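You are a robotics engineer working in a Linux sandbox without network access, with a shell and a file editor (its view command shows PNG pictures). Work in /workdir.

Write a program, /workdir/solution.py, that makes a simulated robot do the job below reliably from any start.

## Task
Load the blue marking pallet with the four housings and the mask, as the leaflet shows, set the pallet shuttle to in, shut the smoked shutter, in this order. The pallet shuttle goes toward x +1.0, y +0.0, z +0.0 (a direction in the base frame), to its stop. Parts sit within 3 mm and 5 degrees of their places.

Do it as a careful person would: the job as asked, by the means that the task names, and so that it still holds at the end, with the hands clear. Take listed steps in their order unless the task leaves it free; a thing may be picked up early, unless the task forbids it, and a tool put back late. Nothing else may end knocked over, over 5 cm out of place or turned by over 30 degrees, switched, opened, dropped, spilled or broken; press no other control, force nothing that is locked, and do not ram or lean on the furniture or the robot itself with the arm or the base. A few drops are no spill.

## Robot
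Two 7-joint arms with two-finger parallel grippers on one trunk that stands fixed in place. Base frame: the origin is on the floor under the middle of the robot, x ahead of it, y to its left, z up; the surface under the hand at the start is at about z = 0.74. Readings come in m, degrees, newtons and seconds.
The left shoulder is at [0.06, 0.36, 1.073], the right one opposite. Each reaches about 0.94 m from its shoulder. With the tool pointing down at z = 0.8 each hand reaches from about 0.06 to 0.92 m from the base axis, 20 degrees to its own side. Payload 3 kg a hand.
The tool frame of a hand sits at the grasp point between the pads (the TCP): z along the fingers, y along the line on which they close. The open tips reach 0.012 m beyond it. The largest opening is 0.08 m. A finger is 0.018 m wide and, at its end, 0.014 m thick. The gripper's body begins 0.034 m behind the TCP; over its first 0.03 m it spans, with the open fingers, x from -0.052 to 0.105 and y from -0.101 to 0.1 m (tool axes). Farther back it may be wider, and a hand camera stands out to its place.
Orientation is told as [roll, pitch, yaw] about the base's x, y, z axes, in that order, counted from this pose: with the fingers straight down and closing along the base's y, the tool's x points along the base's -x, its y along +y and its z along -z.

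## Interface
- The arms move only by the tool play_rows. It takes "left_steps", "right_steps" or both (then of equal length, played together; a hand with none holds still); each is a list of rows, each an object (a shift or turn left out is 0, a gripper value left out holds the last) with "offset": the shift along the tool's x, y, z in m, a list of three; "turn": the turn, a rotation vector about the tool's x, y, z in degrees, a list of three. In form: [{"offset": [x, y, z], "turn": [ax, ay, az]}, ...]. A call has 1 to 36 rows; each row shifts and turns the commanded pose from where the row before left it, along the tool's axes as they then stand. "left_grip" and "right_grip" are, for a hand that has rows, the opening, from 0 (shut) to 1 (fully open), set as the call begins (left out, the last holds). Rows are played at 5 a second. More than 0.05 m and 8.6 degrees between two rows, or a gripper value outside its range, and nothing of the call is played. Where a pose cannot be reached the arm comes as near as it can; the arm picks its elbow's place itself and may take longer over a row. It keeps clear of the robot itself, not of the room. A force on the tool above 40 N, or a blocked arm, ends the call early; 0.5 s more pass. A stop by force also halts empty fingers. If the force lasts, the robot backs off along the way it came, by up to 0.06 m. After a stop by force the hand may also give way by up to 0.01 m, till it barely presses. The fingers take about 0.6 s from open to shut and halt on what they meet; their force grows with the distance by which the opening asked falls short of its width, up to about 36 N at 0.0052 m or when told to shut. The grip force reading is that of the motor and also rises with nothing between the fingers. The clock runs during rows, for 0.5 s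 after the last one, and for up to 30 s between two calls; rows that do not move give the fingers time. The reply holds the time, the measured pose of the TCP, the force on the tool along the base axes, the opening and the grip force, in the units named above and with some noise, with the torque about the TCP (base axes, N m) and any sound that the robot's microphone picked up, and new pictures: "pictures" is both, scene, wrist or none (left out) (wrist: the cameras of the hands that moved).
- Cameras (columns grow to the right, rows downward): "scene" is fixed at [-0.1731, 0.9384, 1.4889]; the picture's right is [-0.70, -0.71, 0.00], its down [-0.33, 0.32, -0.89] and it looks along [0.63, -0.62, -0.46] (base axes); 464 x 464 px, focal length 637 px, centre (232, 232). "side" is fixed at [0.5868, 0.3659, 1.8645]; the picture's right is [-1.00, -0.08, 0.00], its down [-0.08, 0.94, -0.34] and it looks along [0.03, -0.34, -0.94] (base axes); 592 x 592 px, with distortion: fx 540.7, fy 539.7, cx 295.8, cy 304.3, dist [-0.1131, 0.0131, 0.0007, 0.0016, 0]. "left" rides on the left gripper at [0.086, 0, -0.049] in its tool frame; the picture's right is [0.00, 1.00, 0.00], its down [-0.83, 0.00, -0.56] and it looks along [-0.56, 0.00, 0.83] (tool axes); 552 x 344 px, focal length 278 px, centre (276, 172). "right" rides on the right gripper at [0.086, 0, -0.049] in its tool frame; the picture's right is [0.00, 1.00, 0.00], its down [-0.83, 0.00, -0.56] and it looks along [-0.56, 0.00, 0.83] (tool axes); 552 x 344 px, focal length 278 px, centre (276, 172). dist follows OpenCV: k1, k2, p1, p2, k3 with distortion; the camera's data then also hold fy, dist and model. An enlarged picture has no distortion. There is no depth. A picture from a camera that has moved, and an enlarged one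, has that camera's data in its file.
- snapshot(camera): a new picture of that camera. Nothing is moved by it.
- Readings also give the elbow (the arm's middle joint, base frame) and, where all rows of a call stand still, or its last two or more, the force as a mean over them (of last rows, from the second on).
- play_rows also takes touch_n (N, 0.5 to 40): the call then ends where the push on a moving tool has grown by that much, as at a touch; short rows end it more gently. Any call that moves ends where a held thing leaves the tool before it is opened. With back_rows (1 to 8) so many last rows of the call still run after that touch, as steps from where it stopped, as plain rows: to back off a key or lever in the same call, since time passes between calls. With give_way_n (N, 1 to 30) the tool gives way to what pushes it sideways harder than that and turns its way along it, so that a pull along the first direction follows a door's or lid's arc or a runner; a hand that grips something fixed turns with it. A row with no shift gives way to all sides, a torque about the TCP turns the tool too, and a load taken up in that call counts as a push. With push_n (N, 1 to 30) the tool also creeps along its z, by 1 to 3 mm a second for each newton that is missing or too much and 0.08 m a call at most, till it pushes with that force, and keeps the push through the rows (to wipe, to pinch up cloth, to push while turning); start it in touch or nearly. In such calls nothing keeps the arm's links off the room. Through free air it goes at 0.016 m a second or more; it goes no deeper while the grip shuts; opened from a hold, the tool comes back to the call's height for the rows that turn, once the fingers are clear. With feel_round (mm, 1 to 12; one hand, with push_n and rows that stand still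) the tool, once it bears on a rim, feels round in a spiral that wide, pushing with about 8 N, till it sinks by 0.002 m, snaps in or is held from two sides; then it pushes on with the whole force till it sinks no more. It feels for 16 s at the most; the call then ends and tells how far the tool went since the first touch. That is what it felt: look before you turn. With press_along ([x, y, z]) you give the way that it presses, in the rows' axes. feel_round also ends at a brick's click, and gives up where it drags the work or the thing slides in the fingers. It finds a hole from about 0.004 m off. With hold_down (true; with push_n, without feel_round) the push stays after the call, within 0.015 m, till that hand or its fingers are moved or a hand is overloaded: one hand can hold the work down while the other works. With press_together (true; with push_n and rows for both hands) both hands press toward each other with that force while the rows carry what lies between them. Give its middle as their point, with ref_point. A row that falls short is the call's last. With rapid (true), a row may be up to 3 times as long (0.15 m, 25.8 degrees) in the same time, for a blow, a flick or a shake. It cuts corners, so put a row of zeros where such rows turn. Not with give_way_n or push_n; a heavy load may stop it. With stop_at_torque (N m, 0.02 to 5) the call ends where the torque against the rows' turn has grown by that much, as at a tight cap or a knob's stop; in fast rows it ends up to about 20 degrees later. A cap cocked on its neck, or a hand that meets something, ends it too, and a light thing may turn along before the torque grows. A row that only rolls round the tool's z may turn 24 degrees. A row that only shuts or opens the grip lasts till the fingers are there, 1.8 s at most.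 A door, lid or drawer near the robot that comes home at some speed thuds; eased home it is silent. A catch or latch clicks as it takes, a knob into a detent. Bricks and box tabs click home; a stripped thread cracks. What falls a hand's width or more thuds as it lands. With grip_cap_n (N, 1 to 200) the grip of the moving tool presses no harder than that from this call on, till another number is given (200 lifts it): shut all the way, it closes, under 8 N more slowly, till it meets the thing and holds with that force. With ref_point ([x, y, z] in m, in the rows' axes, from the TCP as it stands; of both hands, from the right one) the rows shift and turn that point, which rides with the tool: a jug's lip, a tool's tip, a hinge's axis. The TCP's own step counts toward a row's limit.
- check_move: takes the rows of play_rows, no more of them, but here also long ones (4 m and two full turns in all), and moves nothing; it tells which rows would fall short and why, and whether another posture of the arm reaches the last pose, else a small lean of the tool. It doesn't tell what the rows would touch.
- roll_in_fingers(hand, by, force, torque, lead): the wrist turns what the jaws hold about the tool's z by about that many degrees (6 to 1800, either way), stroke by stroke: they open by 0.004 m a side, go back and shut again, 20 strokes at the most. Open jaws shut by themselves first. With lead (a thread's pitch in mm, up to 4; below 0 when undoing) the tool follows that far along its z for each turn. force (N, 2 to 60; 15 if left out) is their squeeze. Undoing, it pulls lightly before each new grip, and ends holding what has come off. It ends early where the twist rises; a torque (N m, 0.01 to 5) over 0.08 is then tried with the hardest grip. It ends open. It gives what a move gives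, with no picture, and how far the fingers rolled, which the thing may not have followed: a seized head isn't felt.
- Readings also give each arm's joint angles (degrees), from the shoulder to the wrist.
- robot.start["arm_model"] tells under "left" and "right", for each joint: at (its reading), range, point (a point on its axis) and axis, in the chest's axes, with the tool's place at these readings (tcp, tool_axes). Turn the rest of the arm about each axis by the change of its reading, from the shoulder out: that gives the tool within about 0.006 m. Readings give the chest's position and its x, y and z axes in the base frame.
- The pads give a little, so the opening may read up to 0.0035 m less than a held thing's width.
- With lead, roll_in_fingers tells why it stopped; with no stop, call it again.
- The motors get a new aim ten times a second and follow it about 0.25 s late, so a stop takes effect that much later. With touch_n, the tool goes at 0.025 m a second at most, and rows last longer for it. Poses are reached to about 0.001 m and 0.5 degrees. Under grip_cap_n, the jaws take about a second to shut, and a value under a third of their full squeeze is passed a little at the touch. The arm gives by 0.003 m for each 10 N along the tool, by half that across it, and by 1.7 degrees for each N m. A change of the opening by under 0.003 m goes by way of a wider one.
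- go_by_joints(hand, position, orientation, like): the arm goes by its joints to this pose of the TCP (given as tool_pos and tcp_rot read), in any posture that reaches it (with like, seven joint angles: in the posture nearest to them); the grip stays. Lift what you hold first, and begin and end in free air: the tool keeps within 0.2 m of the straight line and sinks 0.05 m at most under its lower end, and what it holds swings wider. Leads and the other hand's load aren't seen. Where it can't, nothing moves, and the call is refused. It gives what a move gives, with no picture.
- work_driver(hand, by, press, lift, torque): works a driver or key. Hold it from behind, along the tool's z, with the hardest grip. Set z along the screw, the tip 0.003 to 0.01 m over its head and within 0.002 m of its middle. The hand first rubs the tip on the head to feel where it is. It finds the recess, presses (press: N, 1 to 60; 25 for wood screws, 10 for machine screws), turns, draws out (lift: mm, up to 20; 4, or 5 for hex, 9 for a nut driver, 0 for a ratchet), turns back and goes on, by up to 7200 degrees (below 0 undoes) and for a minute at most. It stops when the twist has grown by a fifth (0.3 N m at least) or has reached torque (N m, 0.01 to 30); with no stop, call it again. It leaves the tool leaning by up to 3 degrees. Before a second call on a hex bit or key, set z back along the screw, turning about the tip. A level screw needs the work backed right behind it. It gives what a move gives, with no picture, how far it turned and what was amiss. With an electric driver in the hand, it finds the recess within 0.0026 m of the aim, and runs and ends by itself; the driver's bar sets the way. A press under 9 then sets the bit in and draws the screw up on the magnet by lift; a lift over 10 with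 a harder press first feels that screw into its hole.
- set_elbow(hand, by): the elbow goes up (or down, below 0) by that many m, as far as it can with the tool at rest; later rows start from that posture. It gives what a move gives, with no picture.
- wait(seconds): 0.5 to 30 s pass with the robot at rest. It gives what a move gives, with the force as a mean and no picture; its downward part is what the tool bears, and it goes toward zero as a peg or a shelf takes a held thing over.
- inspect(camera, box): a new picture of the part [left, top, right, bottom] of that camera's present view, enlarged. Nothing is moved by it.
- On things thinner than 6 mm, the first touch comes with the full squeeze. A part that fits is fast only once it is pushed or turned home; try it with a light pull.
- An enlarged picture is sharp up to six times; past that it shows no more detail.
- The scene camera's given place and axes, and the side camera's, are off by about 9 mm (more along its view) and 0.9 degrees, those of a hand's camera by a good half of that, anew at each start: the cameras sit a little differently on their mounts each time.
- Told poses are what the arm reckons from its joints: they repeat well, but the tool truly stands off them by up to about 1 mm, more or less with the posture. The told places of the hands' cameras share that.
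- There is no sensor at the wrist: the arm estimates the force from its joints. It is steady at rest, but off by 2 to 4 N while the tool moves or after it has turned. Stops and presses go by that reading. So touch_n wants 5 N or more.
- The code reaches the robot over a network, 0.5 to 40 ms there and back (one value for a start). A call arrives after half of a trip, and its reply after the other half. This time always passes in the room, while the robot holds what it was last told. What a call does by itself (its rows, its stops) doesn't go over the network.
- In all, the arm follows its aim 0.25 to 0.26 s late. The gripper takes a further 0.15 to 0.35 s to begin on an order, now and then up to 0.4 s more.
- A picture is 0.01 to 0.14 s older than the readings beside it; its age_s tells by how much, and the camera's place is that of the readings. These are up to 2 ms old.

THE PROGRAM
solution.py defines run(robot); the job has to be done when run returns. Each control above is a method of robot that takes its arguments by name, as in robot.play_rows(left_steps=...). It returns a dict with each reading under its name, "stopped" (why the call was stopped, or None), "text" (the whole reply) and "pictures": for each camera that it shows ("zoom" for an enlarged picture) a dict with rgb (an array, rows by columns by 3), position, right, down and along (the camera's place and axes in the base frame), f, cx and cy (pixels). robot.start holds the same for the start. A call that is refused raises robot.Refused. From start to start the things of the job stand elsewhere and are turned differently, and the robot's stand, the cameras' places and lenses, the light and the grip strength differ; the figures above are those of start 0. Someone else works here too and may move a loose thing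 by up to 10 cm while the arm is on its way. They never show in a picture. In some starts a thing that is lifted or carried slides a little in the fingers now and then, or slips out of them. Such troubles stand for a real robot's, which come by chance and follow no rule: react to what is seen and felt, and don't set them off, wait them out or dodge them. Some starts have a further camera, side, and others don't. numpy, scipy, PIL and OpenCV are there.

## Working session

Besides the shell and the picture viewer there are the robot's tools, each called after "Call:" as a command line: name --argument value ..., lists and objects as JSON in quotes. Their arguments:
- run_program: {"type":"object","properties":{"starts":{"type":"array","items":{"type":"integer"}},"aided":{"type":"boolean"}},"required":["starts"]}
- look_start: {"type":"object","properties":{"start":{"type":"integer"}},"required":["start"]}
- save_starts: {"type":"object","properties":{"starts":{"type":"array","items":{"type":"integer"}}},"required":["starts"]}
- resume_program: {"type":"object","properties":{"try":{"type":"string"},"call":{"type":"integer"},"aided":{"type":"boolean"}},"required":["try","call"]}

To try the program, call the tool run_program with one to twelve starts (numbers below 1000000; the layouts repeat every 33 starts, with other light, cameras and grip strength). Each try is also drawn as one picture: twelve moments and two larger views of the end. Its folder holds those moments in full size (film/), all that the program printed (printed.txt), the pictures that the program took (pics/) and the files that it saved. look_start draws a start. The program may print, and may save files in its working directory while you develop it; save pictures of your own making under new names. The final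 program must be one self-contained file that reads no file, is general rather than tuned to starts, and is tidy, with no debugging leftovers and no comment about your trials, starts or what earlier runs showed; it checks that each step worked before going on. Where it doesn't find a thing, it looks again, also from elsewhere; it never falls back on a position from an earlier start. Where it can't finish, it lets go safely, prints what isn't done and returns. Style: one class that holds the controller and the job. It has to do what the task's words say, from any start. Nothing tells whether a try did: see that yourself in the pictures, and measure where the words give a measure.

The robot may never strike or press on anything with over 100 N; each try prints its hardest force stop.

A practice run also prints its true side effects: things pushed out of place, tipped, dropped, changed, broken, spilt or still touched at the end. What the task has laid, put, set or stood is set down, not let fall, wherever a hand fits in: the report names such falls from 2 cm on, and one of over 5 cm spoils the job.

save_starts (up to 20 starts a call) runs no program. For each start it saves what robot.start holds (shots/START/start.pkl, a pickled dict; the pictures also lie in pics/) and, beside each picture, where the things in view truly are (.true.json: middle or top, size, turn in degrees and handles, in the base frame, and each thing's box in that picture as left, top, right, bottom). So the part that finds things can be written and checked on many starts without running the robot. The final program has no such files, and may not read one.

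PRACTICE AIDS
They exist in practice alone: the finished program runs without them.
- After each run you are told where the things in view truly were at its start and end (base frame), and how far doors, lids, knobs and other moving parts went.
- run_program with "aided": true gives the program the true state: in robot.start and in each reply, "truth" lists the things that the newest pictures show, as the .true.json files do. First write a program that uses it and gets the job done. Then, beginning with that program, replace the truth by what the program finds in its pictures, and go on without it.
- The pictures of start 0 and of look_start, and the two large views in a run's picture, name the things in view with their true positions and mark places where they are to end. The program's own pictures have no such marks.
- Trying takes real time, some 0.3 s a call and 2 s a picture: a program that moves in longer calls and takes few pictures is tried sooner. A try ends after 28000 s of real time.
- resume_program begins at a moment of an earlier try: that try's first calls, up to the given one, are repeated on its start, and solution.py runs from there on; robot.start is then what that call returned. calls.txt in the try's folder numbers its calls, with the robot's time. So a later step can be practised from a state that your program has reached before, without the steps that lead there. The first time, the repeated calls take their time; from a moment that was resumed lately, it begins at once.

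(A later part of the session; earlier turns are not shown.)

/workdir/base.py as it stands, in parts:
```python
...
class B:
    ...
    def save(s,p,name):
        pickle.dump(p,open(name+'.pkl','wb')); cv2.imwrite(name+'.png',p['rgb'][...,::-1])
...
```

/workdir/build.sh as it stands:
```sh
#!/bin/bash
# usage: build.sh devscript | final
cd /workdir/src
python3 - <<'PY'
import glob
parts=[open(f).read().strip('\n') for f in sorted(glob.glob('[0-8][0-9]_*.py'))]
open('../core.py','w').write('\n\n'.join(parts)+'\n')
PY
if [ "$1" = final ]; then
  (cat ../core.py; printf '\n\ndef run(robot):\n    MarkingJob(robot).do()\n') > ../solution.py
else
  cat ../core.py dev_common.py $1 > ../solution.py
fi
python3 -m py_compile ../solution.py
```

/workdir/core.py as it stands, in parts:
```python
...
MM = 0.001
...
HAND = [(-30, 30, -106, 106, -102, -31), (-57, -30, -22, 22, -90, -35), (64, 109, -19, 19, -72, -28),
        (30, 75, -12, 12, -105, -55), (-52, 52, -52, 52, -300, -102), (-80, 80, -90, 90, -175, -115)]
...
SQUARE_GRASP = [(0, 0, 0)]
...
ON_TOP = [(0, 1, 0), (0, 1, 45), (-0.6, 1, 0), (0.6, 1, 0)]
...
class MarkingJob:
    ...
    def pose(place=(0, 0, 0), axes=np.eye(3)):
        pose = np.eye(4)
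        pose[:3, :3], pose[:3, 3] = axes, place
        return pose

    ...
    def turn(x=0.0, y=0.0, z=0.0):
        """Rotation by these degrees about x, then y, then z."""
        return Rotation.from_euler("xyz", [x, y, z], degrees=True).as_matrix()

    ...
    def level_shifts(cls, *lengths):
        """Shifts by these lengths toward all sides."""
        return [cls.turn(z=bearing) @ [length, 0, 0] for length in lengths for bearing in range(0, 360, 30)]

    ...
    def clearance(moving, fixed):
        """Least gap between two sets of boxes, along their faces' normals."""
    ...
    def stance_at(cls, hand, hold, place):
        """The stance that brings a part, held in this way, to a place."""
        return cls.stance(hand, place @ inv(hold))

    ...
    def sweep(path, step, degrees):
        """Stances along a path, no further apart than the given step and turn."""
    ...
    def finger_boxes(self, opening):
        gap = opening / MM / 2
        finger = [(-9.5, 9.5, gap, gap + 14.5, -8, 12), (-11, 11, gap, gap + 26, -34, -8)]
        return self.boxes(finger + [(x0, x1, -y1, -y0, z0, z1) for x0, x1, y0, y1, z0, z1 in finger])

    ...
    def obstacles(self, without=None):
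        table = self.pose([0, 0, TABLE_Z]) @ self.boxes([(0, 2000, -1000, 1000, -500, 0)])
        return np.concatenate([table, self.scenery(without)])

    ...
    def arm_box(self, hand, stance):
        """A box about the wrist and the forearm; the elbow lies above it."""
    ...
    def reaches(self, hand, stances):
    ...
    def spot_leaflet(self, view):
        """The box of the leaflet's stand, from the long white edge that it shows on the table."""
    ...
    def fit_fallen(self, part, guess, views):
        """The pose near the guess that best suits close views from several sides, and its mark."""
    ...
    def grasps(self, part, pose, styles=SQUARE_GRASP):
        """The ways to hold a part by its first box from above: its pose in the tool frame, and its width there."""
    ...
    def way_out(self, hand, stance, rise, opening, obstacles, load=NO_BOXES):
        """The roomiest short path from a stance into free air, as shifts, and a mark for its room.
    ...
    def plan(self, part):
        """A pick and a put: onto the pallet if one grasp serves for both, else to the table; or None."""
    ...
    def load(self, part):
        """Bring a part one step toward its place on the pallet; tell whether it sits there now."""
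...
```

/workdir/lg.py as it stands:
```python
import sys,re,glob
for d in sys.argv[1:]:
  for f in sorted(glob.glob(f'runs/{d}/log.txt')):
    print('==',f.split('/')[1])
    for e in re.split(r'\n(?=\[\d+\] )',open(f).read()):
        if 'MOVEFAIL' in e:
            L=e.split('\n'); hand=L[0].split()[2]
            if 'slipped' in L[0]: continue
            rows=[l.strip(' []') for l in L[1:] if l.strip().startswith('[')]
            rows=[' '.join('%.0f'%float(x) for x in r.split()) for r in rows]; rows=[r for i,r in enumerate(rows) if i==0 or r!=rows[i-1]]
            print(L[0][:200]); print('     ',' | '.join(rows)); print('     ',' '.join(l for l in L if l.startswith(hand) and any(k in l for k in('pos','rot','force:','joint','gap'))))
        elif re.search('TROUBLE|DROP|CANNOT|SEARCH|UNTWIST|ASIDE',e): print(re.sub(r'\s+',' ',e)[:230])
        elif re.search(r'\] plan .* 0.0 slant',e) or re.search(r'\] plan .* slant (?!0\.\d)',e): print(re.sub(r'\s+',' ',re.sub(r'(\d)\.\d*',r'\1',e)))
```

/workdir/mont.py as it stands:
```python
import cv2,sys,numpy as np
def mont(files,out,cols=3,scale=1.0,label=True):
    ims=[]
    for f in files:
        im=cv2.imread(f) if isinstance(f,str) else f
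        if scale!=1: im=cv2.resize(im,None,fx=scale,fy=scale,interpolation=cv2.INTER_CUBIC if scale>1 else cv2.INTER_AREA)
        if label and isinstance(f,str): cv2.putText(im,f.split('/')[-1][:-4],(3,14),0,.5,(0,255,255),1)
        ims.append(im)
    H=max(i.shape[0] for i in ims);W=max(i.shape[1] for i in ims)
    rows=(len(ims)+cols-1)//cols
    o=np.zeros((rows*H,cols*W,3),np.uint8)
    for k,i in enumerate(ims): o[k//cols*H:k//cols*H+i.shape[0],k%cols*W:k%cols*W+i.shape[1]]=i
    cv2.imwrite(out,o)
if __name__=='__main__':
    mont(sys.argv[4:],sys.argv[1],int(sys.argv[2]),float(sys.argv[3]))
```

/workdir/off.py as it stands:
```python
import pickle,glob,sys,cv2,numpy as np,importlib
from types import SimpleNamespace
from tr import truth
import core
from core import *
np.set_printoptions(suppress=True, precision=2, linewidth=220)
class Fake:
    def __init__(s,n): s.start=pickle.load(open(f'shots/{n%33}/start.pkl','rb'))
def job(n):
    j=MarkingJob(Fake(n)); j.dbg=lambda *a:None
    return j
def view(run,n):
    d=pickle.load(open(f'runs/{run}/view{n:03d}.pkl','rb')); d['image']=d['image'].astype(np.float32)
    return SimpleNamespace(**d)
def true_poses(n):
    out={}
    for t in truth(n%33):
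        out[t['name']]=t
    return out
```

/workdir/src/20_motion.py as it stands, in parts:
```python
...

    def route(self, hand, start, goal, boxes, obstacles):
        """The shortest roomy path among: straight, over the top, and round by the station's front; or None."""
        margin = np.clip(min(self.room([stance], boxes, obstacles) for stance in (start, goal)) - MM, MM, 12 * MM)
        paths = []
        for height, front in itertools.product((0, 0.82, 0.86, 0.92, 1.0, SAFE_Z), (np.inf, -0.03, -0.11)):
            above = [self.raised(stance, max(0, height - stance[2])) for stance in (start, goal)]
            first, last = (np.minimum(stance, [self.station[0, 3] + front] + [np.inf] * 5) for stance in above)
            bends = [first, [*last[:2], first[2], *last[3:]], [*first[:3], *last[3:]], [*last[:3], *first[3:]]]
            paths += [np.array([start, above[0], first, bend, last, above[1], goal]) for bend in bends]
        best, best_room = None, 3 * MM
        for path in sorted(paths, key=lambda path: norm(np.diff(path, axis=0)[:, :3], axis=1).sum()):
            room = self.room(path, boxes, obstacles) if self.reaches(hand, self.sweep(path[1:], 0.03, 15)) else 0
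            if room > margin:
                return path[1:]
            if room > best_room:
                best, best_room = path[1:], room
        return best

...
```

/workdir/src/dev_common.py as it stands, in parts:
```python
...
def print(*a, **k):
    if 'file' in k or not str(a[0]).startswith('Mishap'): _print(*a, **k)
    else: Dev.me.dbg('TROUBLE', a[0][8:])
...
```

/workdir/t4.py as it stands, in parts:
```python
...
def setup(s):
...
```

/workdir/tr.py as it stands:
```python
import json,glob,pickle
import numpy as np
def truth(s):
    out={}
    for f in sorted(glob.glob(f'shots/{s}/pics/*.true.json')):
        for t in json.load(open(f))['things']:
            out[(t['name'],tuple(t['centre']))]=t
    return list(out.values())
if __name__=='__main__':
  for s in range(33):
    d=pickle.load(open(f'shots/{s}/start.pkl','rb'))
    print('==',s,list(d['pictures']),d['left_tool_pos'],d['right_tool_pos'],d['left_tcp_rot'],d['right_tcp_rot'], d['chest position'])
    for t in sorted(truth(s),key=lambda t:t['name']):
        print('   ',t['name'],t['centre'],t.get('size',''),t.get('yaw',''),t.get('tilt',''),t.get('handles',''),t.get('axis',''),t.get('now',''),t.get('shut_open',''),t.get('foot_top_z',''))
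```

Call:
run_program --starts '[8,1,4,7,14,17,21,27]'

```text
start 8: the program ran to its end; ended at 796 s after 522 calls; force stops 0; side effects: none; picture: runs/032_start8/film.png
truly, at the start (base frame, m): sensor housing middle [0.58, 0.164, 0.751], turned 152.0 degrees; sensor housing middle [0.718, 0.216, 0.751], turned 97.0 degrees; sensor housing middle [0.599, 0.31, 0.751], turned 27.0 degrees; sensor housing middle [0.608, -0.177, 0.751], turned -154.0 degrees; marking mask middle [0.862, 0.386, 0.751], turned 149.0 degrees; pallet shuttle middle [0.723, 0.04, 0.763], slid to 0.0 (shut 0.0, open 0.195); smoked shutter middle [0.868, 0.04, 0.894], slid to 0.0846 (shut 0.0, open 0.085)
truly, at the end (base frame, m): sensor housing middle [0.93, 0.088, 0.782], turned 90.0 degrees; sensor housing middle [0.93, 0.057, 0.782], turned 90.0 degrees; sensor housing middle [0.93, 0.024, 0.782], turned 90.0 degrees; sensor housing middle [0.93, -0.007, 0.782], turned -90.0 degrees; marking mask middle [0.93, 0.041, 0.804], turned 90.0 degrees; pallet shuttle middle [0.918, 0.04, 0.763], slid to 0.195 (shut 0.0, open 0.195); smoked shutter middle [0.868, 0.04, 0.81], slid to -0.0 (shut 0.0, open 0.085)
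truly, parts that move: pallet shuttle slides from 0 (shut) to 195 (open) mm: 0 at the start, 0 to 195 on the way, 195 at the end; smoked shutter slides from 0 (shut) to 85 (open) mm: 84.6 at the start, -0 to 84.6 on the way, -0 at the end
Done: the pallet is loaded, the shuttle is in and the shutter is shut.

start 1: the program ran to its end; ended at 1244 s after 702 calls; force stops 0; side effects: none; picture: runs/032_start1/film.png
truly, at the start (base frame, m): sensor housing middle [0.618, 0.218, 0.751], turned -66.0 degrees; sensor housing middle [0.646, -0.14, 0.751], turned -9.0 degrees; sensor housing middle [0.581, 0.296, 0.751], turned 101.0 degrees; sensor housing middle [0.764, -0.243, 0.751], turned -152.0 degrees; marking mask middle [0.865, 0.281, 0.751], turned -154.0 degrees; pallet shuttle middle [0.673, 0.04, 0.763], slid to 0.0 (shut 0.0, open 0.195); smoked shutter middle [0.818, 0.04, 0.894], slid to 0.0846 (shut 0.0, open 0.085); marking pallet middle [0.685, 0.04, 0.785], turned -90.0 degrees; leaflet middle [0.965, -0.317, 0.873], turned -90.0 degrees
truly, at the end (base frame, m): sensor housing middle [0.684, 0.088, 0.782], turned -90.0 degrees; sensor housing middle [0.684, 0.057, 0.782], turned -90.0 degrees; sensor housing middle [0.685, 0.023, 0.782], turned 90.0 degrees; sensor housing middle [0.685, -0.007, 0.782], turned -89.0 degrees; marking mask middle [0.756, 0.122, 0.773], turned -84.0 degrees; pallet shuttle middle [0.673, 0.04, 0.763], slid to -0.0 (shut 0.0, open 0.195); smoked shutter middle [0.818, 0.04, 0.894], slid to 0.0846 (shut 0.0, open 0.085)
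truly, parts that move: pallet shuttle slides from 0 (shut) to 195 (open) mm: 0 at the start, 0 to 0.2 on the way, -0 at the end; smoked shutter slides from 0 (shut) to 85 (open) mm: 84.6 at the start, 84.6 to 84.6 on the way, 84.6 at the end
Not done: load the mask, set the shuttle to in, shut the shutter.

start 4: the program ran to its end; ended at 659 s after 421 calls; force stops 0; side effects: none; picture: runs/032_start4/film.png
truly, at the start (base frame, m): sensor housing middle [0.38, 0.087, 0.751], turned 59.0 degrees; sensor housing middle [0.38, -0.091, 0.751], turned 40.0 degrees; sensor housing middle [0.612, 0.375, 0.751], turned -162.0 degrees; sensor housing middle [0.631, -0.221, 0.751], turned -175.0 degrees; marking mask middle [0.528, 0.216, 0.751], turned 23.0 degrees; pallet shuttle middle [0.523, -0.01, 0.763], slid to 0.0 (shut 0.0, open 0.195); smoked shutter middle [0.668, -0.01, 0.894], slid to 0.0846 (shut 0.0, open 0.085); marking pallet middle [0.535, -0.01, 0.785], turned -90.0 degrees; leaflet middle [0.865, -0.348, 0.873], turned -81.0 degrees
truly, at the end (base frame, m): sensor housing middle [0.73, 0.038, 0.782], turned 90.0 degrees; sensor housing middle [0.73, 0.007, 0.782], turned -91.0 degrees; sensor housing middle [0.73, -0.026, 0.782], turned -90.0 degrees; sensor housing middle [0.73, -0.057, 0.782], turned -90.0 degrees; marking mask middle [0.731, -0.009, 0.804], turned 90.0 degrees; pallet shuttle middle [0.718, -0.01, 0.763], slid to 0.195 (shut 0.0, open 0.195); smoked shutter middle [0.668, -0.01, 0.81], slid to -0.0 (shut 0.0, open 0.085)
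truly, parts that move: pallet shuttle slides from 0 (shut) to 195 (open) mm: 0 at the start, 0 to 195 on the way, 195 at the end; smoked shutter slides from 0 (shut) to 85 (open) mm: 84.6 at the start, -0 to 84.7 on the way, -0 at the end
Done: the pallet is loaded, the shuttle is in and the shutter is shut.

start 7: the program ran to its end; ended at 656 s after 419 calls; force stops 0; side effects: none; picture: runs/032_start7/film.png
truly, at the start (base frame, m): sensor housing middle [0.577, 0.351, 0.751], turned -54.0 degrees; sensor housing middle [0.481, -0.026, 0.751], turned 127.0 degrees; sensor housing middle [0.493, 0.225, 0.751], turned -145.0 degrees; sensor housing middle [0.618, -0.093, 0.751], turned 81.0 degrees; marking mask middle [0.767, 0.317, 0.751], turned -21.0 degrees; pallet shuttle middle [0.623, 0.09, 0.763], slid to 0.0 (shut 0.0, open 0.195); smoked shutter middle [0.768, 0.09, 0.894], slid to 0.0846 (shut 0.0, open 0.085); marking pallet middle [0.635, 0.09, 0.785], turned -90.0 degrees
truly, at the end (base frame, m): sensor housing middle [0.83, 0.139, 0.782], turned -91.0 degrees; sensor housing middle [0.83, 0.108, 0.782], turned 90.0 degrees; sensor housing middle [0.83, 0.073, 0.782], turned -90.0 degrees; sensor housing middle [0.83, 0.043, 0.782], turned 90.0 degrees; marking mask middle [0.83, 0.091, 0.804], turned 90.0 degrees; pallet shuttle middle [0.818, 0.09, 0.763], slid to 0.195 (shut 0.0, open 0.195); smoked shutter middle [0.768, 0.09, 0.81], slid to -0.0 (shut 0.0, open 0.085)
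truly, parts that move: pallet shuttle slides from 0 (shut) to 195 (open) mm: 0 at the start, 0 to 195 on the way, 195 at the end; smoked shutter slides from 0 (shut) to 85 (open) mm: 84.6 at the start, -0 to 84.6 on the way, -0 at the end
Done: the pallet is loaded, the shuttle is in and the shutter is shut.

start 14: the program ran to its end; ended at 748 s after 472 calls; force stops 0; side effects: none; picture: runs/032_start14/film.png
truly, at the start (base frame, m): sensor housing middle [0.575, 0.219, 0.751], turned 91.0 degrees; sensor housing middle [0.521, -0.231, 0.751], turned -30.0 degrees; sensor housing middle [0.519, 0.151, 0.751], turned -73.0 degrees; sensor housing middle [0.596, -0.214, 0.751], turned 61.0 degrees; marking mask middle [0.83, 0.215, 0.751], turned 177.0 degrees; pallet shuttle middle [0.623, -0.01, 0.763], slid to 0.0 (shut 0.0, open 0.195); smoked shutter middle [0.768, -0.01, 0.894], slid to 0.0846 (shut 0.0, open 0.085); marking pallet middle [0.635, -0.01, 0.785], turned -90.0 degrees; leaflet middle [0.941, -0.376, 0.873], turned -89.0 degrees
truly, at the end (base frame, m): sensor housing middle [0.83, 0.038, 0.782], turned 90.0 degrees; sensor housing middle [0.83, 0.007, 0.782], turned -90.0 degrees; sensor housing middle [0.83, -0.026, 0.782], turned -90.0 degrees; sensor housing middle [0.831, -0.057, 0.782], turned 90.0 degrees; marking mask middle [0.831, -0.01, 0.804], turned 90.0 degrees; pallet shuttle middle [0.818, -0.01, 0.763], slid to 0.1949 (shut 0.0, open 0.195); smoked shutter middle [0.768, -0.01, 0.81], slid to -0.0 (shut 0.0, open 0.085)
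truly, parts that move: pallet shuttle slides from 0 (shut) to 195 (open) mm: 0 at the start, 0 to 195 on the way, 194.9 at the end; smoked shutter slides from 0 (shut) to 85 (open) mm: 84.6 at the start, -0 to 84.7 on the way, -0 at the end
Done: the pallet is loaded, the shuttle is in and the shutter is shut.

start 17: the program ran to its end; ended at 803 s after 490 calls; force stops 0; side effects: none; picture: runs/032_start17/film.png
truly, at the start (base frame, m): sensor housing middle [0.583, -0.078, 0.751], turned 113.0 degrees; sensor housing middle [0.803, -0.372, 0.751], turned -107.0 degrees; sensor housing middle [0.78, 0.384, 0.751], turned -117.0 degrees; sensor housing middle [0.569, -0.148, 0.751], turned 166.0 degrees; marking mask middle [0.719, 0.203, 0.751], turned 18.0 degrees; pallet shuttle middle [0.723, -0.01, 0.763], slid to 0.0 (shut 0.0, open 0.195); smoked shutter middle [0.868, -0.01, 0.894], slid to 0.0846 (shut 0.0, open 0.085); marking pallet middle [0.735, -0.01, 0.785], turned -90.0 degrees
truly, at the end (base frame, m): sensor housing middle [0.93, 0.038, 0.782], turned 90.0 degrees; sensor housing middle [0.931, 0.007, 0.782], turned -90.0 degrees; sensor housing middle [0.931, -0.027, 0.782], turned -90.0 degrees; sensor housing middle [0.931, -0.058, 0.782], turned 90.0 degrees; marking mask middle [0.931, -0.01, 0.804], turned 90.0 degrees; pallet shuttle middle [0.918, -0.01, 0.763], slid to 0.195 (shut 0.0, open 0.195); smoked shutter middle [0.868, -0.01, 0.81], slid to -0.0 (shut 0.0, open 0.085)
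truly, parts that move: pallet shuttle slides from 0 (shut) to 195 (open) mm: 0 at the start, 0 to 195 on the way, 195 at the end; smoked shutter slides from 0 (shut) to 85 (open) mm: 84.6 at the start, -0 to 84.6 on the way, -0 at the end
Done: the pallet is loaded, the shuttle is in and the shutter is shut.

start 21: the program ran to its end; ended at 916 s after 581 calls; force stops 0; side effects: none; picture: runs/032_start21/film.png
truly, at the start (base frame, m): sensor housing middle [0.58, 0.17, 0.751], turned -141.0 degrees; sensor housing middle [0.522, -0.273, 0.751], turned -88.0 degrees; sensor housing middle [0.495, 0.265, 0.751], turned -4.0 degrees; sensor housing middle [0.652, -0.201, 0.751], turned 34.0 degrees; marking mask middle [0.791, 0.259, 0.751], turned -135.0 degrees; pallet shuttle middle [0.523, -0.01, 0.763], slid to 0.0 (shut 0.0, open 0.195); smoked shutter middle [0.668, -0.01, 0.894], slid to 0.0846 (shut 0.0, open 0.085); marking pallet middle [0.535, -0.01, 0.785], turned -90.0 degrees
truly, at the end (base frame, m): sensor housing middle [0.73, 0.038, 0.782], turned -91.0 degrees; sensor housing middle [0.73, 0.007, 0.782], turned -90.0 degrees; sensor housing middle [0.73, -0.027, 0.782], turned -90.0 degrees; sensor housing middle [0.73, -0.058, 0.782], turned -90.0 degrees; marking mask middle [0.73, -0.01, 0.804], turned -90.0 degrees; pallet shuttle middle [0.718, -0.01, 0.763], slid to 0.1949 (shut 0.0, open 0.195); smoked shutter middle [0.668, -0.01, 0.81], slid to -0.0 (shut 0.0, open 0.085)
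truly, parts that move: pallet shuttle slides from 0 (shut) to 195 (open) mm: 0 at the start, 0 to 194.9 on the way, 194.9 at the end; smoked shutter slides from 0 (shut) to 85 (open) mm: 84.6 at the start, -0 to 84.6 on the way, -0 at the end
Done: the pallet is loaded, the shuttle is in and the shutter is shut.

start 27: the program ran to its end; ended at 645 s after 414 calls; force stops 0; side effects: none; picture: runs/032_start27/film.png
truly, at the start (base frame, m): sensor housing middle [0.729, 0.377, 0.751], turned -15.0 degrees; sensor housing middle [0.635, -0.125, 0.751], turned 84.0 degrees; sensor housing middle [0.478, 0.211, 0.751], turned 158.0 degrees; sensor housing middle [0.57, -0.169, 0.751], turned -121.0 degrees; marking mask middle [0.718, 0.264, 0.751], turned -29.0 degrees; pallet shuttle middle [0.573, 0.04, 0.763], slid to 0.0 (shut 0.0, open 0.195); smoked shutter middle [0.718, 0.04, 0.894], slid to 0.0846 (shut 0.0, open 0.085); leaflet middle [0.847, -0.324, 0.873], turned -93.0 degrees; marking pallet middle [0.585, 0.04, 0.785], turned -90.0 degrees
truly, at the end (base frame, m): sensor housing middle [0.781, 0.088, 0.782], turned -90.0 degrees; sensor housing middle [0.78, 0.057, 0.782], turned 90.0 degrees; sensor housing middle [0.78, 0.024, 0.782], turned -90.0 degrees; sensor housing middle [0.781, -0.007, 0.782], turned -90.0 degrees; marking mask middle [0.781, 0.041, 0.804], turned 90.0 degrees; pallet shuttle middle [0.768, 0.04, 0.763], slid to 0.1949 (shut 0.0, open 0.195); smoked shutter middle [0.718, 0.04, 0.81], slid to -0.0 (shut 0.0, open 0.085)
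truly, parts that move: pallet shuttle slides from 0 (shut) to 195 (open) mm: 0 at the start, 0 to 194.9 on the way, 194.9 at the end; smoked shutter slides from 0 (shut) to 85 (open) mm: 84.6 at the start, 0 to 84.6 on the way, -0 at the end
Done: the pallet is loaded, the shuttle is in and the shutter is shut.
```

```bash
cd /workdir && ./build.sh final && python lg.py '032_*' | cut -c1-200
```

```text
== 032_start1
[121] DROP silver housing 0 [ -39.19 -180.11 51.05] -0.72
[121] TROUBLE (dropped).
[184] SEARCH silver housing guess [ 645.41 -140.92 759.74] found [ 646.27 -139.56 750.93] mark 0.63 [44, 45, 46, 47, 48]
[184] SEARCH tilt 0.12
[237] TROUBLE the black housing is not where it was seen.
[300] DROP gold housing 0.35 [ 49.84 -201.09 46.12] -10.42
[300] TROUBLE (dropped).
[356] SEARCH gold housing guess [ 737.08 -159.79 759.93] found [ 737.6 -159.46 750.53] mark 0.64 [73, 74, 75, 76, 77]
[356] SEARCH tilt 1.37
[356] plan gold housing right [ 736 -159 764 50 -9 -1] [684 -8 795 90 -10 0 ] 0 slant 1 0
[419] DROP mask 0.68 [55.79 77.65 43.73] -20.04
[419] TROUBLE (dropped).
[488] SEARCH mask guess [763.02 116.59 750.79] found [754.42 121.74 762.43] mark 0.43 [92, 93, 94, 95, 96]
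[488] SEARCH tilt 23.24
[488] TROUBLE no grasp mask [ 69.27 81.49 -17.22]
[488] TROUBLE no hand can get at the mask.
[559] SEARCH mask guess [759.93 113.98 753.47] found [754.66 121.71 761.94] mark 0.42 [108, 109, 110, 111, 112]
[559] SEARCH tilt 22.77
[559] TROUBLE no grasp mask [ 69.5 81.46 -17.71]
[559] TROUBLE no hand can get at the mask.
[630] SEARCH mask guess [765.62 116. 748.56] found [754.5 121.98 762.3 ] mark 0.44 [123, 124, 125, 126, 127]
[630] SEARCH tilt 22.28
[630] TROUBLE no grasp mask [ 69.35 81.73 -17.36]
[630] TROUBLE no hand can get at the mask.
[704] SEARCH mask guess [760.13 117.35 752.49] found [754.43 121.62 762.3 ] mark 0.43 [139, 140, 141, 142, 143]
[704] SEARCH tilt 22.61
[704] TROUBLE no grasp mask [ 69.28 81.37 -17.36]
[704] TROUBLE no hand can get at the mask.
[779] SEARCH mask guess [765.23 116.35 750.41] found [754.49 121.76 762.19] mark 0.44 [155, 156, 157, 158, 159]
[779] SEARCH tilt 22.98
[779] TROUBLE no grasp mask [ 69.34 81.51 -17.47]
[779] TROUBLE no hand can get at the mask.
[852] SEARCH mask guess [758.72 119.2 752.15] found [754.88 122.11 761.61] mark 0.43 [171, 172, 173, 174, 175]
[852] SEARCH tilt 22.47
[852] TROUBLE no grasp mask [ 69.73 81.87 -18.05]
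[852] TROUBLE no hand can get at the mask.
[923] SEARCH mask guess [764.92 117. 749.7 ] found [754.55 122.13 762.05] mark 0.44 [187, 188, 189, 190, 191]
[923] SEARCH tilt 22.59
[923] TROUBLE no grasp mask [ 69.4 81.88 -17.6 ]
[923] TROUBLE no hand can get at the mask.
[999] SEARCH mask guess [754.63 112.46 757.24] found [754.34 122.27 762.02] mark 0.42 [203, 204, 205, 206, 207]
[999] SEARCH tilt 23.04
[999] TROUBLE no grasp mask [ 69.18 82.03 -17.63]
[999] TROUBLE no hand can get at the mask.
[1075] SEARCH mask guess [764.11 114.6 749.8 ] found [754.16 121.77 762.18] mark 0.44 [219, 220, 221, 222, 223]
[1075] SEARCH tilt 23.28
[1075] TROUBLE no grasp mask [ 69.01 81.52 -17.47]
[1075] TROUBLE no hand can get at the mask.
[1151] SEARCH mask guess [760.43 116.88 752.06] found [754.66 122.03 762.19] mark 0.45 [235, 236, 237, 238, 239]
[1151] SEARCH tilt 22.82
[1151] TROUBLE no grasp mask [ 69.5 81.78 -17.46]
[1151] TROUBLE no hand can get at the mask.
[1220] SEARCH mask guess [755.82 112.77 756.91] found [754.42 121.89 762.27] mark 0.43 [251, 252, 253, 254, 255]
[1220] SEARCH tilt 23.48
[1220] TROUBLE no grasp mask [ 69.27 81.64 -17.39]
[1220] TROUBLE no hand can get at the mask.
== 032_start14
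[119] TROUBLE the silver housing slipped out of the fingers.
[149] SEARCH silver housing guess [ 521.03 -232.37 751.02] found [ 521.42 -233.44 751.38] mark 0.56 [33, 34, 35, 36, 37]
[149] SEARCH tilt 4.62
[159] plan silver housing right [ 522 -233 763 146 -4 0] [634 5 794 90 0 0 ] 0 slant 4 0
[181] DROP silver housing 0 [-113.29 -222. 65.4 ] 45.0
[181] TROUBLE (dropped).
[245] SEARCH silver housing guess [ 539.71 -244.28 762.42] found [ 540. -246. 751.92] mark 0.58 [52, 53, 54, 55, 56]
[245] SEARCH tilt 1.13
[245] plan silver housing right [ 540 -246 764 146 -1 0] [634 5 794 90 0 0 ] 0 slant 1 0
[302] TROUBLE the black housing slipped out of the fingers.
[333] SEARCH black housing guess [513.93 148.54 751.02] found [514.39 148.17 752.32] mark 0.59 [65, 66, 67, 68, 69]
[333] SEARCH tilt 1.18
[343] plan black housing left [514 147 764 -73 1 -0] [634 -27 794 -90 -0 0 ] 0 slant 1 0
[361] DROP black housing 0.11 [-109.95 140.72 33.55] 50.0
[361] TROUBLE (dropped).
[420] SEARCH black housing guess [528.16 127.98 755.46] found [526.06 129.18 752.28] mark 0.55 [83, 84, 85, 86, 87]
[420] SEARCH tilt 90.07
[420] plan black housing left [526 126 768 -74 32 0] [489 75 768 -90 -20 0 ] 0 slant 90 38
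[475] SEARCH black housing guess [489.65 63.75 756.06] found [491.57 73.44 752.38] mark 0.57 [89, 90, 91, 92, 93]
[475] SEARCH tilt 2.12
[485] plan black housing left [491 73 764 -90 1 1] [634 -27 794 -90 -0 0 ] 0 slant 2 0
[574] DROP mask 0 [195.54 225.95 47.71] -10.11
[574] TROUBLE (dropped).
[634] SEARCH mask guess [829.57 209.59 743.37] found [831.28 215.56 739.12] mark 0.62 [111, 112, 113, 114, 115]
[634] SEARCH tilt 0.16
== 032_start17
[124] DROP silver housing 0.29 [ 42.92 -251.42 69.38] -0.26
[124] TROUBLE (dropped).
[185] SEARCH silver housing guess [ 772.75 -261.28 764.91] found [ 775.67 -261.24 751.49] mark 0.64 [41, 42, 43, 44, 45]
[185] SEARCH tilt 0.81
[206] TROUBLE the silver housing slipped out of the fingers.
[252] SEARCH silver housing guess [ 704.47 -190.48 751.03] found [ 703.26 -190.96 752.36] mark 0.69 [58, 59, 60, 61, 62]
[252] SEARCH tilt 2.68
[252] plan silver housing right [ 703 -191 764 80 -2 -0 ] [734 7 794 89 -0 -0 ] 0 slant 2 0
[314] DROP black housing 0.49 [ 14.13 194.1 33.88] 0.46
[314] TROUBLE (dropped).
[377] SEARCH black housing guess [770.62 141.83 752.13] found [770.32 143.86 751.54] mark 0.62 [79, 80, 81, 82, 83]
[377] SEARCH tilt 178.81
[377] CANNOT left [[ 777.3 145.6 808.8 13.16 -11.13 -0.36] [ 777.3 145.6 768.8 13.16 -11.13 -0.36] [ 715.98 -200.02 799.79 -180. 45. 0. ] [ 715.98 -200.02 759.79 -180. 45. 0. ]]
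[377] plan black housing left [777 145 768 13 -11 -0] [ 635 -200 759 -180 45 0 ] 0 slant 178 125
[438] SEARCH black housing guess [ 654.32 -200.02 756.14] found [ 644.78 -199.77 752.17] mark 0.62 [85, 86, 87, 88, 89]
[438] SEARCH tilt 89.15
[438] plan black housing right [ 645 -199 767 180 -9 0] [577 64 765 180 45 0 ] 0 slant 89 35
[463] TROUBLE the black housing slipped out of the fingers.
[498] SEARCH black housing guess [599.19 -98.7 751.02] found [598.36 -98.28 751.04] mark 0.63 [95, 96, 97, 98, 99]
[498] SEARCH tilt 2.09
[507] plan black housing right [597 -99 766 217 20 -2] [587 64 766 180 20 0 ] 0 slant 2 0
[636] TROUBLE the mask slipped out of the fingers.
[698] SEARCH mask guess [722.27 119.3 745.52] found [724.5 125.07 747.89] mark 0.6 [124, 125, 126, 127, 128]
[698] SEARCH tilt 9.14
[698] plan mask left [724 129 767 -79 -19 -1] [735 -10 813 0 -10 0 ] 0 slant 9 0
== 032_start21
[82] TROUBLE the red housing is not where it was seen.
[150] DROP silver housing 0.55 [ -16.65 -110.57 32.55] 45.0
[150] TROUBLE (dropped).
[215] SEARCH silver housing guess [ 518.79 -166.69 761.82] found [ 518.9 -166.06 752.94] mark 0.62 [50, 51, 52, 53, 54]
[215] SEARCH tilt 90.97
[215] plan silver housing right [ 518 -167 767 91 -10 -0] [389 76 765 90 45 0 ] 0 slant 90 35
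[272] SEARCH silver housing guess [389.99 65.15 755.89] found [390.21 73.91 751.23] mark 0.62 [56, 57, 58, 59, 60]
[272] SEARCH tilt 1.56
[272] plan silver housing left [389 73 763 -90 0 1] [535 7 794 -90 -0 -0 ] 0 slant 1 0
[327] DROP black housing 0.09 [-37.84 249.4 45.02] 45.0
[327] TROUBLE (dropped).
[384] SEARCH black housing guess [478.76 242.04 757.66] found [478.19 243.04 751.62] mark 0.67 [77, 78, 79, 80, 81]
[384] SEARCH tilt 1.09
[384] plan black housing left [478 242 764 -10 0 0] [535 -27 794 -90 -0 -0 ] 0 slant 1 0
[429] plan gold housing right [ 652 -204 766 -56 32 -0 ] [387 65 766 180 32 0 ] 0 slant 0 0
[447] TROUBLE the gold housing slipped out of the fingers.
[506] SEARCH gold housing guess [ 474.1 -256.91 773.11] found [ 472.23 -256.47 759.63] mark 0.62 [102, 103, 104, 105, 106]
[506] SEARCH tilt 89.96
[506] plan gold housing right [ 472 -258 783 -74 19 0] [375 65 781 0 -20 0 ] 0 slant 89 50
[564] SEARCH gold housing guess [389.99 65.15 762.39] found [374.26 64.68 750.72] mark 0.66 [108, 109, 110, 111, 112]
[564] SEARCH tilt 2.14
[572] plan gold housing right [374 65 765 90 18 -0] [535 -56 796 89 20 0 ] 0 slant 2 0
[592] DROP gold housing 0.4 [-104.01 26.54 62.59] 50.0
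[592] TROUBLE (dropped).
[649] SEARCH gold housing guess [415.45 137.61 756.98] found [414.61 136.31 750.37] mark 0.68 [125, 126, 127, 128, 129]
[649] SEARCH tilt 179.06
[659] plan gold housing left [413 136 764 -57 -10 0] [542 187 764 45 45 0 ] 0 slant 179 125
[708] SEARCH gold housing guess [534.99 180.15 756.14] found [541.43 185.46 752.03] mark 0.67 [131, 132, 133, 134, 135]
[708] SEARCH tilt 92.85
[718] plan gold housing left [ 538 183 768 -134 34 0] [389 76 768 -90 -20 0 ] 0 slant 92 38
[769] SEARCH gold housing guess [389.99 65.15 756.06] found [389.27 74.49 751.45] mark 0.65 [137, 138, 139, 140, 141]
[769] SEARCH tilt 0.65
[878] UNTWIST right [114.1, 41.3, -80.5, 135.3, -66.1, -4.4, 118.5]
[885] UNTWISTED right [-8.9, -41.4, -16.0, 147.8, -10.9, 72.9, -18.0] None
== 032_start27
[111] plan silver housing right [ 635 -124 766 173 20 -0 ] [438 114 766 180 20 0 ] 0 slant 0 0
[151] TROUBLE the silver housing is not where it was seen.
[208] DROP black housing 0.75 [-41.45 29.92 54.33] -0.09
[208] TROUBLE (dropped).
[276] SEARCH black housing guess [503.41 81.58 758.97] found [500.83 79.33 759.59] mark 0.61 [50, 51, 52, 53, 54]
[276] SEARCH tilt 1.64
[284] plan black housing right [501 79 772 36 0 1 ] [440 -35 763 90 -0 0 ] 0 slant 1 0
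[298] DROP loosen [-5. 0. 0.]
[365] DROP gold housing 0 [ -15.48 -209.62 45.2 ] -10.46
[365] TROUBLE (dropped).
[421] SEARCH gold housing guess [ 570.66 -170.42 760.99] found [ 570.5 -170.58 751.34] mark 0.69 [71, 72, 73, 74, 75]
[421] SEARCH tilt 0.88
[480] DROP mask 0 [133.91 225.03 45.67] -10.0
[480] TROUBLE (dropped).
[544] SEARCH mask guess [713.45 262.59 741.55] found [717.68 262.78 741.11] mark 0.65 [90, 91, 92, 93, 94]
[544] SEARCH tilt 0.42
== 032_start4
[136] DROP silver housing 0 [-155.51 -81.36 32.27] -0.48
[136] TROUBLE (dropped).
[200] SEARCH silver housing guess [377.52 -90.71 759.18] found [379.23 -90.48 751.45] mark 0.68 [41, 42, 43, 44, 45]
[200] SEARCH tilt 1.6
[200] plan silver housing right [379 -90 763 40 1 -1] [534 6 794 89 0 0 ] 0 slant 1 0
[211] TROUBLE the silver housing is not where it was seen.
[254] SEARCH silver housing guess [366.23 -40.41 751.01] found [365.38 -40.15 751.55] mark 0.71 [57, 58, 59, 60, 61]
[254] SEARCH tilt 1.47
[254] plan silver housing right [363 -40 766 219 19 1] [534 8 797 89 20 0 ] 0 slant 1 0
[362] DROP gold housing 0 [ 93.76 -210.65 55.64] -20.71
[362] TROUBLE (dropped).
[420] SEARCH gold housing guess [ 626.42 -220.18 764.1 ] found [ 631.11 -220.83 751.54] mark 0.72 [80, 81, 82, 83, 84]
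[420] SEARCH tilt 1.7
[420] plan gold housing right [ 628 -220 766 5 -21 -0] [535 -60 796 89 -20 0 ] 0 slant 1 0
[482] DROP mask 0 [ -6.78 225.59 31.66] -0.01
[482] TROUBLE (dropped).
[542] SEARCH mask guess [523.87 213.24 741.68] found [527.38 215.89 741. ] mark 0.73 [99, 100, 101, 102, 103]
[542] SEARCH tilt 0.27
[620] UNTWIST right [114.1, 41.1, -80.5, 135.1, -67.5, -3.9, 119.9]
[627] UNTWISTED right [-9.0, -41.5, -15.9, 147.8, -10.7, 72.7, -18.2] None
== 032_start7
[125] DROP silver housing 0.22 [-125.12 -86.44 74.45] -0.74
[125] TROUBLE (dropped).
[189] SEARCH silver housing guess [503.42 11.45 761.64] found [503.75 10.66 751.01] mark 0.63 [48, 49, 50, 51, 52]
[189] SEARCH tilt 1.98
[189] plan silver housing right [503 9 766 82 -18 -1] [488 164 766 0 -20 0 ] 0 slant 1 0
[318] DROP gold housing 0 [ -17.38 -183.11 27.78] 50.0
[318] TROUBLE (dropped).
[380] SEARCH gold housing guess [618.03 -98.92 762.73] found [617.89 -98.45 753.29] mark 0.59 [75, 76, 77, 78, 79]
[380] SEARCH tilt 88.87
[380] plan gold housing right [617 -96 770 80 30 -1] [478 164 768 0 -20 0 ] 0 slant 88 38
[433] SEARCH gold housing guess [490.32 164.13 756.06] found [481.86 164.96 750.29] mark 0.63 [81, 82, 83, 84, 85]
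[433] SEARCH tilt 0.53
[491] DROP mask 0 [133.2 228.66 58.75] -9.87
[491] TROUBLE (dropped).
[550] SEARCH mask guess [761.73 311. 747.16] found [767.18 313.39 742.93] mark 0.58 [100, 101, 102, 103, 104]
[550] SEARCH tilt 0.3
== 032_start8
[114] TROUBLE the red housing slipped out of the fingers.
[178] SEARCH red housing guess [618.22 152.74 757.88] found [617.39 151.1 757.41] mark 0.67 [60, 61, 62, 63, 64]
[178] SEARCH tilt 14.65
[178] plan red housing left [614 150 771 -48 0 11] [735 86 795 -90 10 0 ] 0 slant 14 0
[229] DROP silver housing 0.15 [-18.09 151.59 35.99] 0.67
[229] TROUBLE (dropped).
[287] SEARCH silver housing guess [718.54 192.34 760.14] found [718.43 192.02 750.72] mark 0.63 [82, 83, 84, 85, 86]
[287] SEARCH tilt 1.81
[287] plan silver housing left [718 192 763 -84 -1 1] [734 56 794 -90 -0 -0 ] 0 slant 1 0
[380] DROP gold housing 0 [-128.11 -217.19 56.46] 45.0
[380] TROUBLE (dropped).
[436] SEARCH gold housing guess [ 606.29 -178.06 762.71] found [ 604.71 -177.3 752.31] mark 0.68 [105, 106, 107, 108, 109]
[436] SEARCH tilt 91.05
[436] plan gold housing right [ 607 -175 768 25 33 -2] [578 114 768 0 -20 0 ] 0 slant 91 38
[456] TROUBLE the gold housing slipped out of the fingers.
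[513] SEARCH gold housing guess [ 619.73 -174.15 762.1 ] found [ 620.37 -174.72 752.1 ] mark 0.67 [128, 129, 130, 131, 132]
[513] SEARCH tilt 90.33
[513] plan gold housing right [ 623 -173 768 12 32 -0] [578 114 768 0 -20 0 ] 0 slant 90 38
[568] SEARCH gold housing guess [590. 114.57 756.06] found [582.41 115.07 751.43] mark 0.67 [134, 135, 136, 137, 138]
[568] SEARCH tilt 0.51
[634] DROP mask 0.12 [109.95 301.6 76.64] 32.06
[634] TROUBLE (dropped).
[696] SEARCH mask guess [818.78 356.85 744.08] found [846.69 342.83 739.87] mark 0.62 [153, 154, 155, 156, 157]
[696] SEARCH tilt 0.28
```

```bash
cd /workdir && cat > r1b.py <<'E'
from off import *
from mont import mont
import re
run='032_start1'
j=job(1); v=view(run,96); j.station=v.station
for p in j.parts+[j.pallet]: p.pose=v.poses[p.name]
j.can_follow=lambda *a:True
for n in range(1,30):
    w=view(run,n)
    if w.f<300 and not len(j.leaflet): j.leaflet=j.spot_leaflet(w)
mask=j.parts[4]; Z=[view(run,n) for n in range(92,97)]
import os
if os.path.exists('v/m1.npy'): mask.pose=np.load('v/m1.npy')
else:
    P,m=j.fit_fallen(mask,j.pose([0.7545,0.1217,0.7623],j.turn(z=6)@j.turn(x=-23)),Z); mask.pose=P; print(m); np.save('v/m1.npy',P)
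if __name__=='__main__':
    print(mask.pose[:3,3]-j.station[:3,3],Rotation.from_matrix(mask.pose[:3,:3]).as_euler('xyz',degrees=True))
    mont([z.image[...,::-1].astype(np.uint8) for z in Z],'v/b.png',3)
    part=mask; obstacles=j.obstacles(without=part)
    boxes = j.pose([0, 0, 3 * MM]) @ part.pose @ part.boxes
    print('least',j.clearance(boxes, obstacles))
    for shift in j.level_shifts(15*MM,30*MM):
        room = min(j.clearance(j.pose(share * shift) @ boxes, obstacles) for share in (0.2, 0.5, 1))
        print(shift*1000,round(room*1000,1),end='; ')
    print()
    for g in j.grasps(part,part.pose,ON_TOP+SQUARE_GRASP):
        st=j.stance_at(g.hand,g.hold,part.pose)*[1,1,1,1,1,0]
        if g.hand=='left' and j.reaches(g.hand,st):
            r=j.room([st],np.concatenate([j.boxes(HAND),j.finger_boxes(0)]),obstacles)
            if r>-0.01: print(g.hand,(st-[*j.station[:3,3],0,0,0])*[1000,1000,1000,1,1,1],round(r*1000,1),round(1000*j.clearance(j.arm_box(g.hand,st),obstacles)),j.way_out(g.hand,st,0,0,obstacles)[1])
E
python r1b.py
```

```text
0.4240530213907957
[ 0.07  0.08 -0.02] [-6.34 21.64  4.13]
least -0.00957806286891846
[15.  0.  0.] -9.6; [12.99  7.5   0.  ] -9.6; [ 7.5  12.99  0.  ] -9.6; [ 0. 15.  0.] -9.6; [-7.5  12.99  0.  ] -9.6; [-12.99   7.5    0.  ] -9.6; [-15.   0.   0.] -9.6; [-12.99  -7.5    0.  ] -9.6; [ -7.5  -12.99   0.  ] -9.6; [ -0. -15.   0.] -9.6; [  7.5  -12.99   0.  ] -9.6; [12.99 -7.5   0.  ] -9.6; [30.  0.  0.] -9.6; [25.98 15.    0.  ] -9.6; [15.   25.98  0.  ] -9.6; [ 0. 30.  0.] -9.6; [-15.    25.98   0.  ] -9.6; [-25.98  15.     0.  ] -9.6; [-30.   0.   0.] -10.4; [-25.98 -15.     0.  ] -11.0; [-15.   -25.98   0.  ] -9.6; [ -0. -30.   0.] -9.6; [ 15.   -25.98   0.  ] -9.6; [ 25.98 -15.     0.  ] -9.6; 
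left [ 69.43  85.7   23.19   6.47 -10.24  -0.  ] -7.7 103 -inf
```

View /workdir/v/b.png

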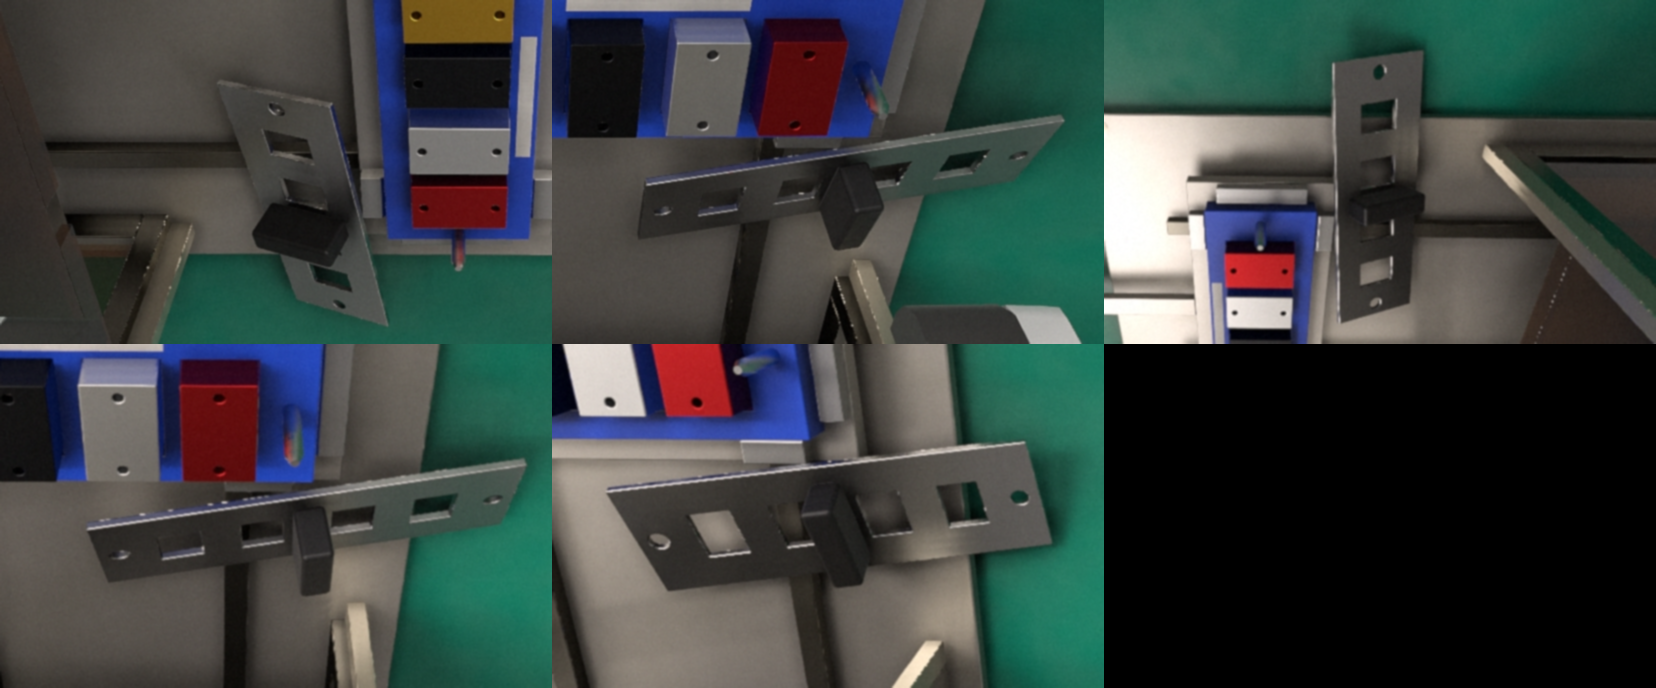

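```bash
cd /workdir && python - <<'E'
f='src/20_motion.py'; s=open(f).read()
s=s.replace('''    def route(self, hand, start, goal, boxes, obstacles):
        """The shortest roomy path among: straight, over the top, and round by the station's front; or None."""
''','''    def path_cost(self, hand, path):
        """A path's length.  With a load, the way over the gap behind the pallet counts more: no hand fits in there."""
        x, y = (self.sweep(path[:, :2], 5 * MM, 1) - self.station[:2, 3]).T
        over_gap = 5 * MM * np.sum((x > 15 * MM) & (np.abs(y) < 160 * MM)) if self.held[hand] else 0
        return norm(np.diff(path[:, :3], axis=0), axis=1).sum() + 5 * over_gap

    def route(self, hand, start, goal, boxes, obstacles):
        """The cheapest roomy path among: straight, over the top, and round by the station's front; or None."""
''')
s=s.replace('''sorted(paths, key=lambda path: norm(np.diff(path, axis=0)[:, :3], axis=1).sum()):''','''sorted(paths, key=partial(self.path_cost, hand)):''')
open(f,'w').write(s)
E
./build.sh final; cat > t9.py <<'E'
from t4 import *
for s in range(33):
    j=setup(s); out=[]
    for part in j.parts:
        if part.pose is None: part.pose=j.pallet.pose@part.seat; continue
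        for k in range(3):
            pick,put=j.plan(part); g=pick.grasp; h=g.hand; part.pose=None
            a,b=pick.stance+pick.laden[-1],put.stance+put.laden[-1]
            boxes=np.concatenate([j.boxes(HAND),j.finger_boxes(g.width),g.hold@part.boxes]); R=[]
            for held in (None,g):
                j.held[h]=held; p=np.array([a,*j.route(h,a,b,boxes,j.obstacles())])
                L=norm(np.diff(p[:,:3],axis=0),axis=1).sum(); j.held[h]=g; R.append((round(L*1000),round((j.path_cost(h,p)-L)*200),round(p[:,2].max()*1000),round(j.room(p,boxes,j.obstacles())*1000)))
            j.held[h]=None
            if R[0]!=R[1] or R[0][1]: out.append(f'{part.colour[:3]} {R[0]}>{R[1]}')
            part.pose=put.place
            if put.entry: break
    print(s,' | '.join(out),flush=True)
E
time python t9.py
```

```text
0 gol (298, 30, 860, 7)>(317, 0, 836, 7) | gre (511, 160, 920, 22)>(529, 0, 855, 14)
1 gol (335, 30, 860, 8)>(357, 0, 836, 7)
2 
3 gre (390, 70, 852, 14)>(506, 0, 852, 15)
4 gol (264, 95, 860, 6)>(319, 0, 837, 6)
5 
6 
7 
8 
9 
10 gre (369, 110, 853, 12)>(511, 0, 853, 16)
11 
12 gol (241, 55, 860, 8)>(245, 0, 837, 7)
13 
14 
15 
16 
17 
18 
19 gol (470, 50, 860, 12)>(524, 0, 860, 25)
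20 
21 gol (303, 30, 820, 10)>(306, 0, 810, 10)
22 
23 
24 
25 red (341, 25, 860, 7)>(362, 0, 836, 7)
26 gol (267, 5, 860, 8)>(276, 0, 836, 7)
27 red (401, 95, 860, 8)>(493, 0, 836, 7) | sil (417, 45, 860, 16)>(453, 0, 860, 22)
28 bla (228, 50, 807, 9)>(240, 0, 807, 9) | gre (463, 120, 860, 13)>(579, 0, 852, 14)
29 gre (375, 110, 853, 15)>(519, 0, 853, 12)
30 
31 gre (355, 140, 860, 15)>(461, 0, 852, 13)
32 
real	1m24.182s
user	1m23.194s
sys	0m0.533s
```

```bash
cd /workdir && awk '{printf "%s:%s:%s ",$1,$2,substr($4,1,4)}' runs/029_start106/calls.txt | tr ' ' '\n' | sed -n 150,200p | tr '\n' ' '; python - <<'E'
from mont import mont
import glob
fs=sorted(glob.glob('/workdir/runs/029_start106/pics/*_zoom.png'))
mont([fs[3]]+fs[-9:-2],'/workdir/v/b.png',4,0.7)
E
```

```text
150:235.4:snap 151:235.5:insp 152:237.3:play 153:238.2:set_ 154:238.2:insp 155:240.6:play 156:240.6:insp 157:243.5:play 158:244.3:set_ 159:244.4:insp 160:246.3:play 161:246.4:insp 162:248.9:play 163:250.5:set_ 164:254.7:play 165:255.5:set_ 166:257.0:play 167:258.1:wait 168:258.1:insp 169:272.7:play 170:272.7:chec 171:276.8:play 172:278.7:play 173:279.8:wait 174:279.8:insp 175:282.5:play 176:284.2:play 177:285.3:wait 178:287.0:play 179:291.8:play 180:292.8:set_ 181:292.8:insp 182:294.9:play 183:296.3:play 184:297.4:play 185:298.8:play 186:299.9:play 187:302.5:play 188:303.7:play 189:305.3:play 190:306.3:wait 191:308.0:play 192:308.1:insp 193:308.2:chec 194:309.9:play 195:310.8:set_ 196:312.3:play 197:313.4:wait 198:315.9:play 199:317.4:play 200:318.5:wait 
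```

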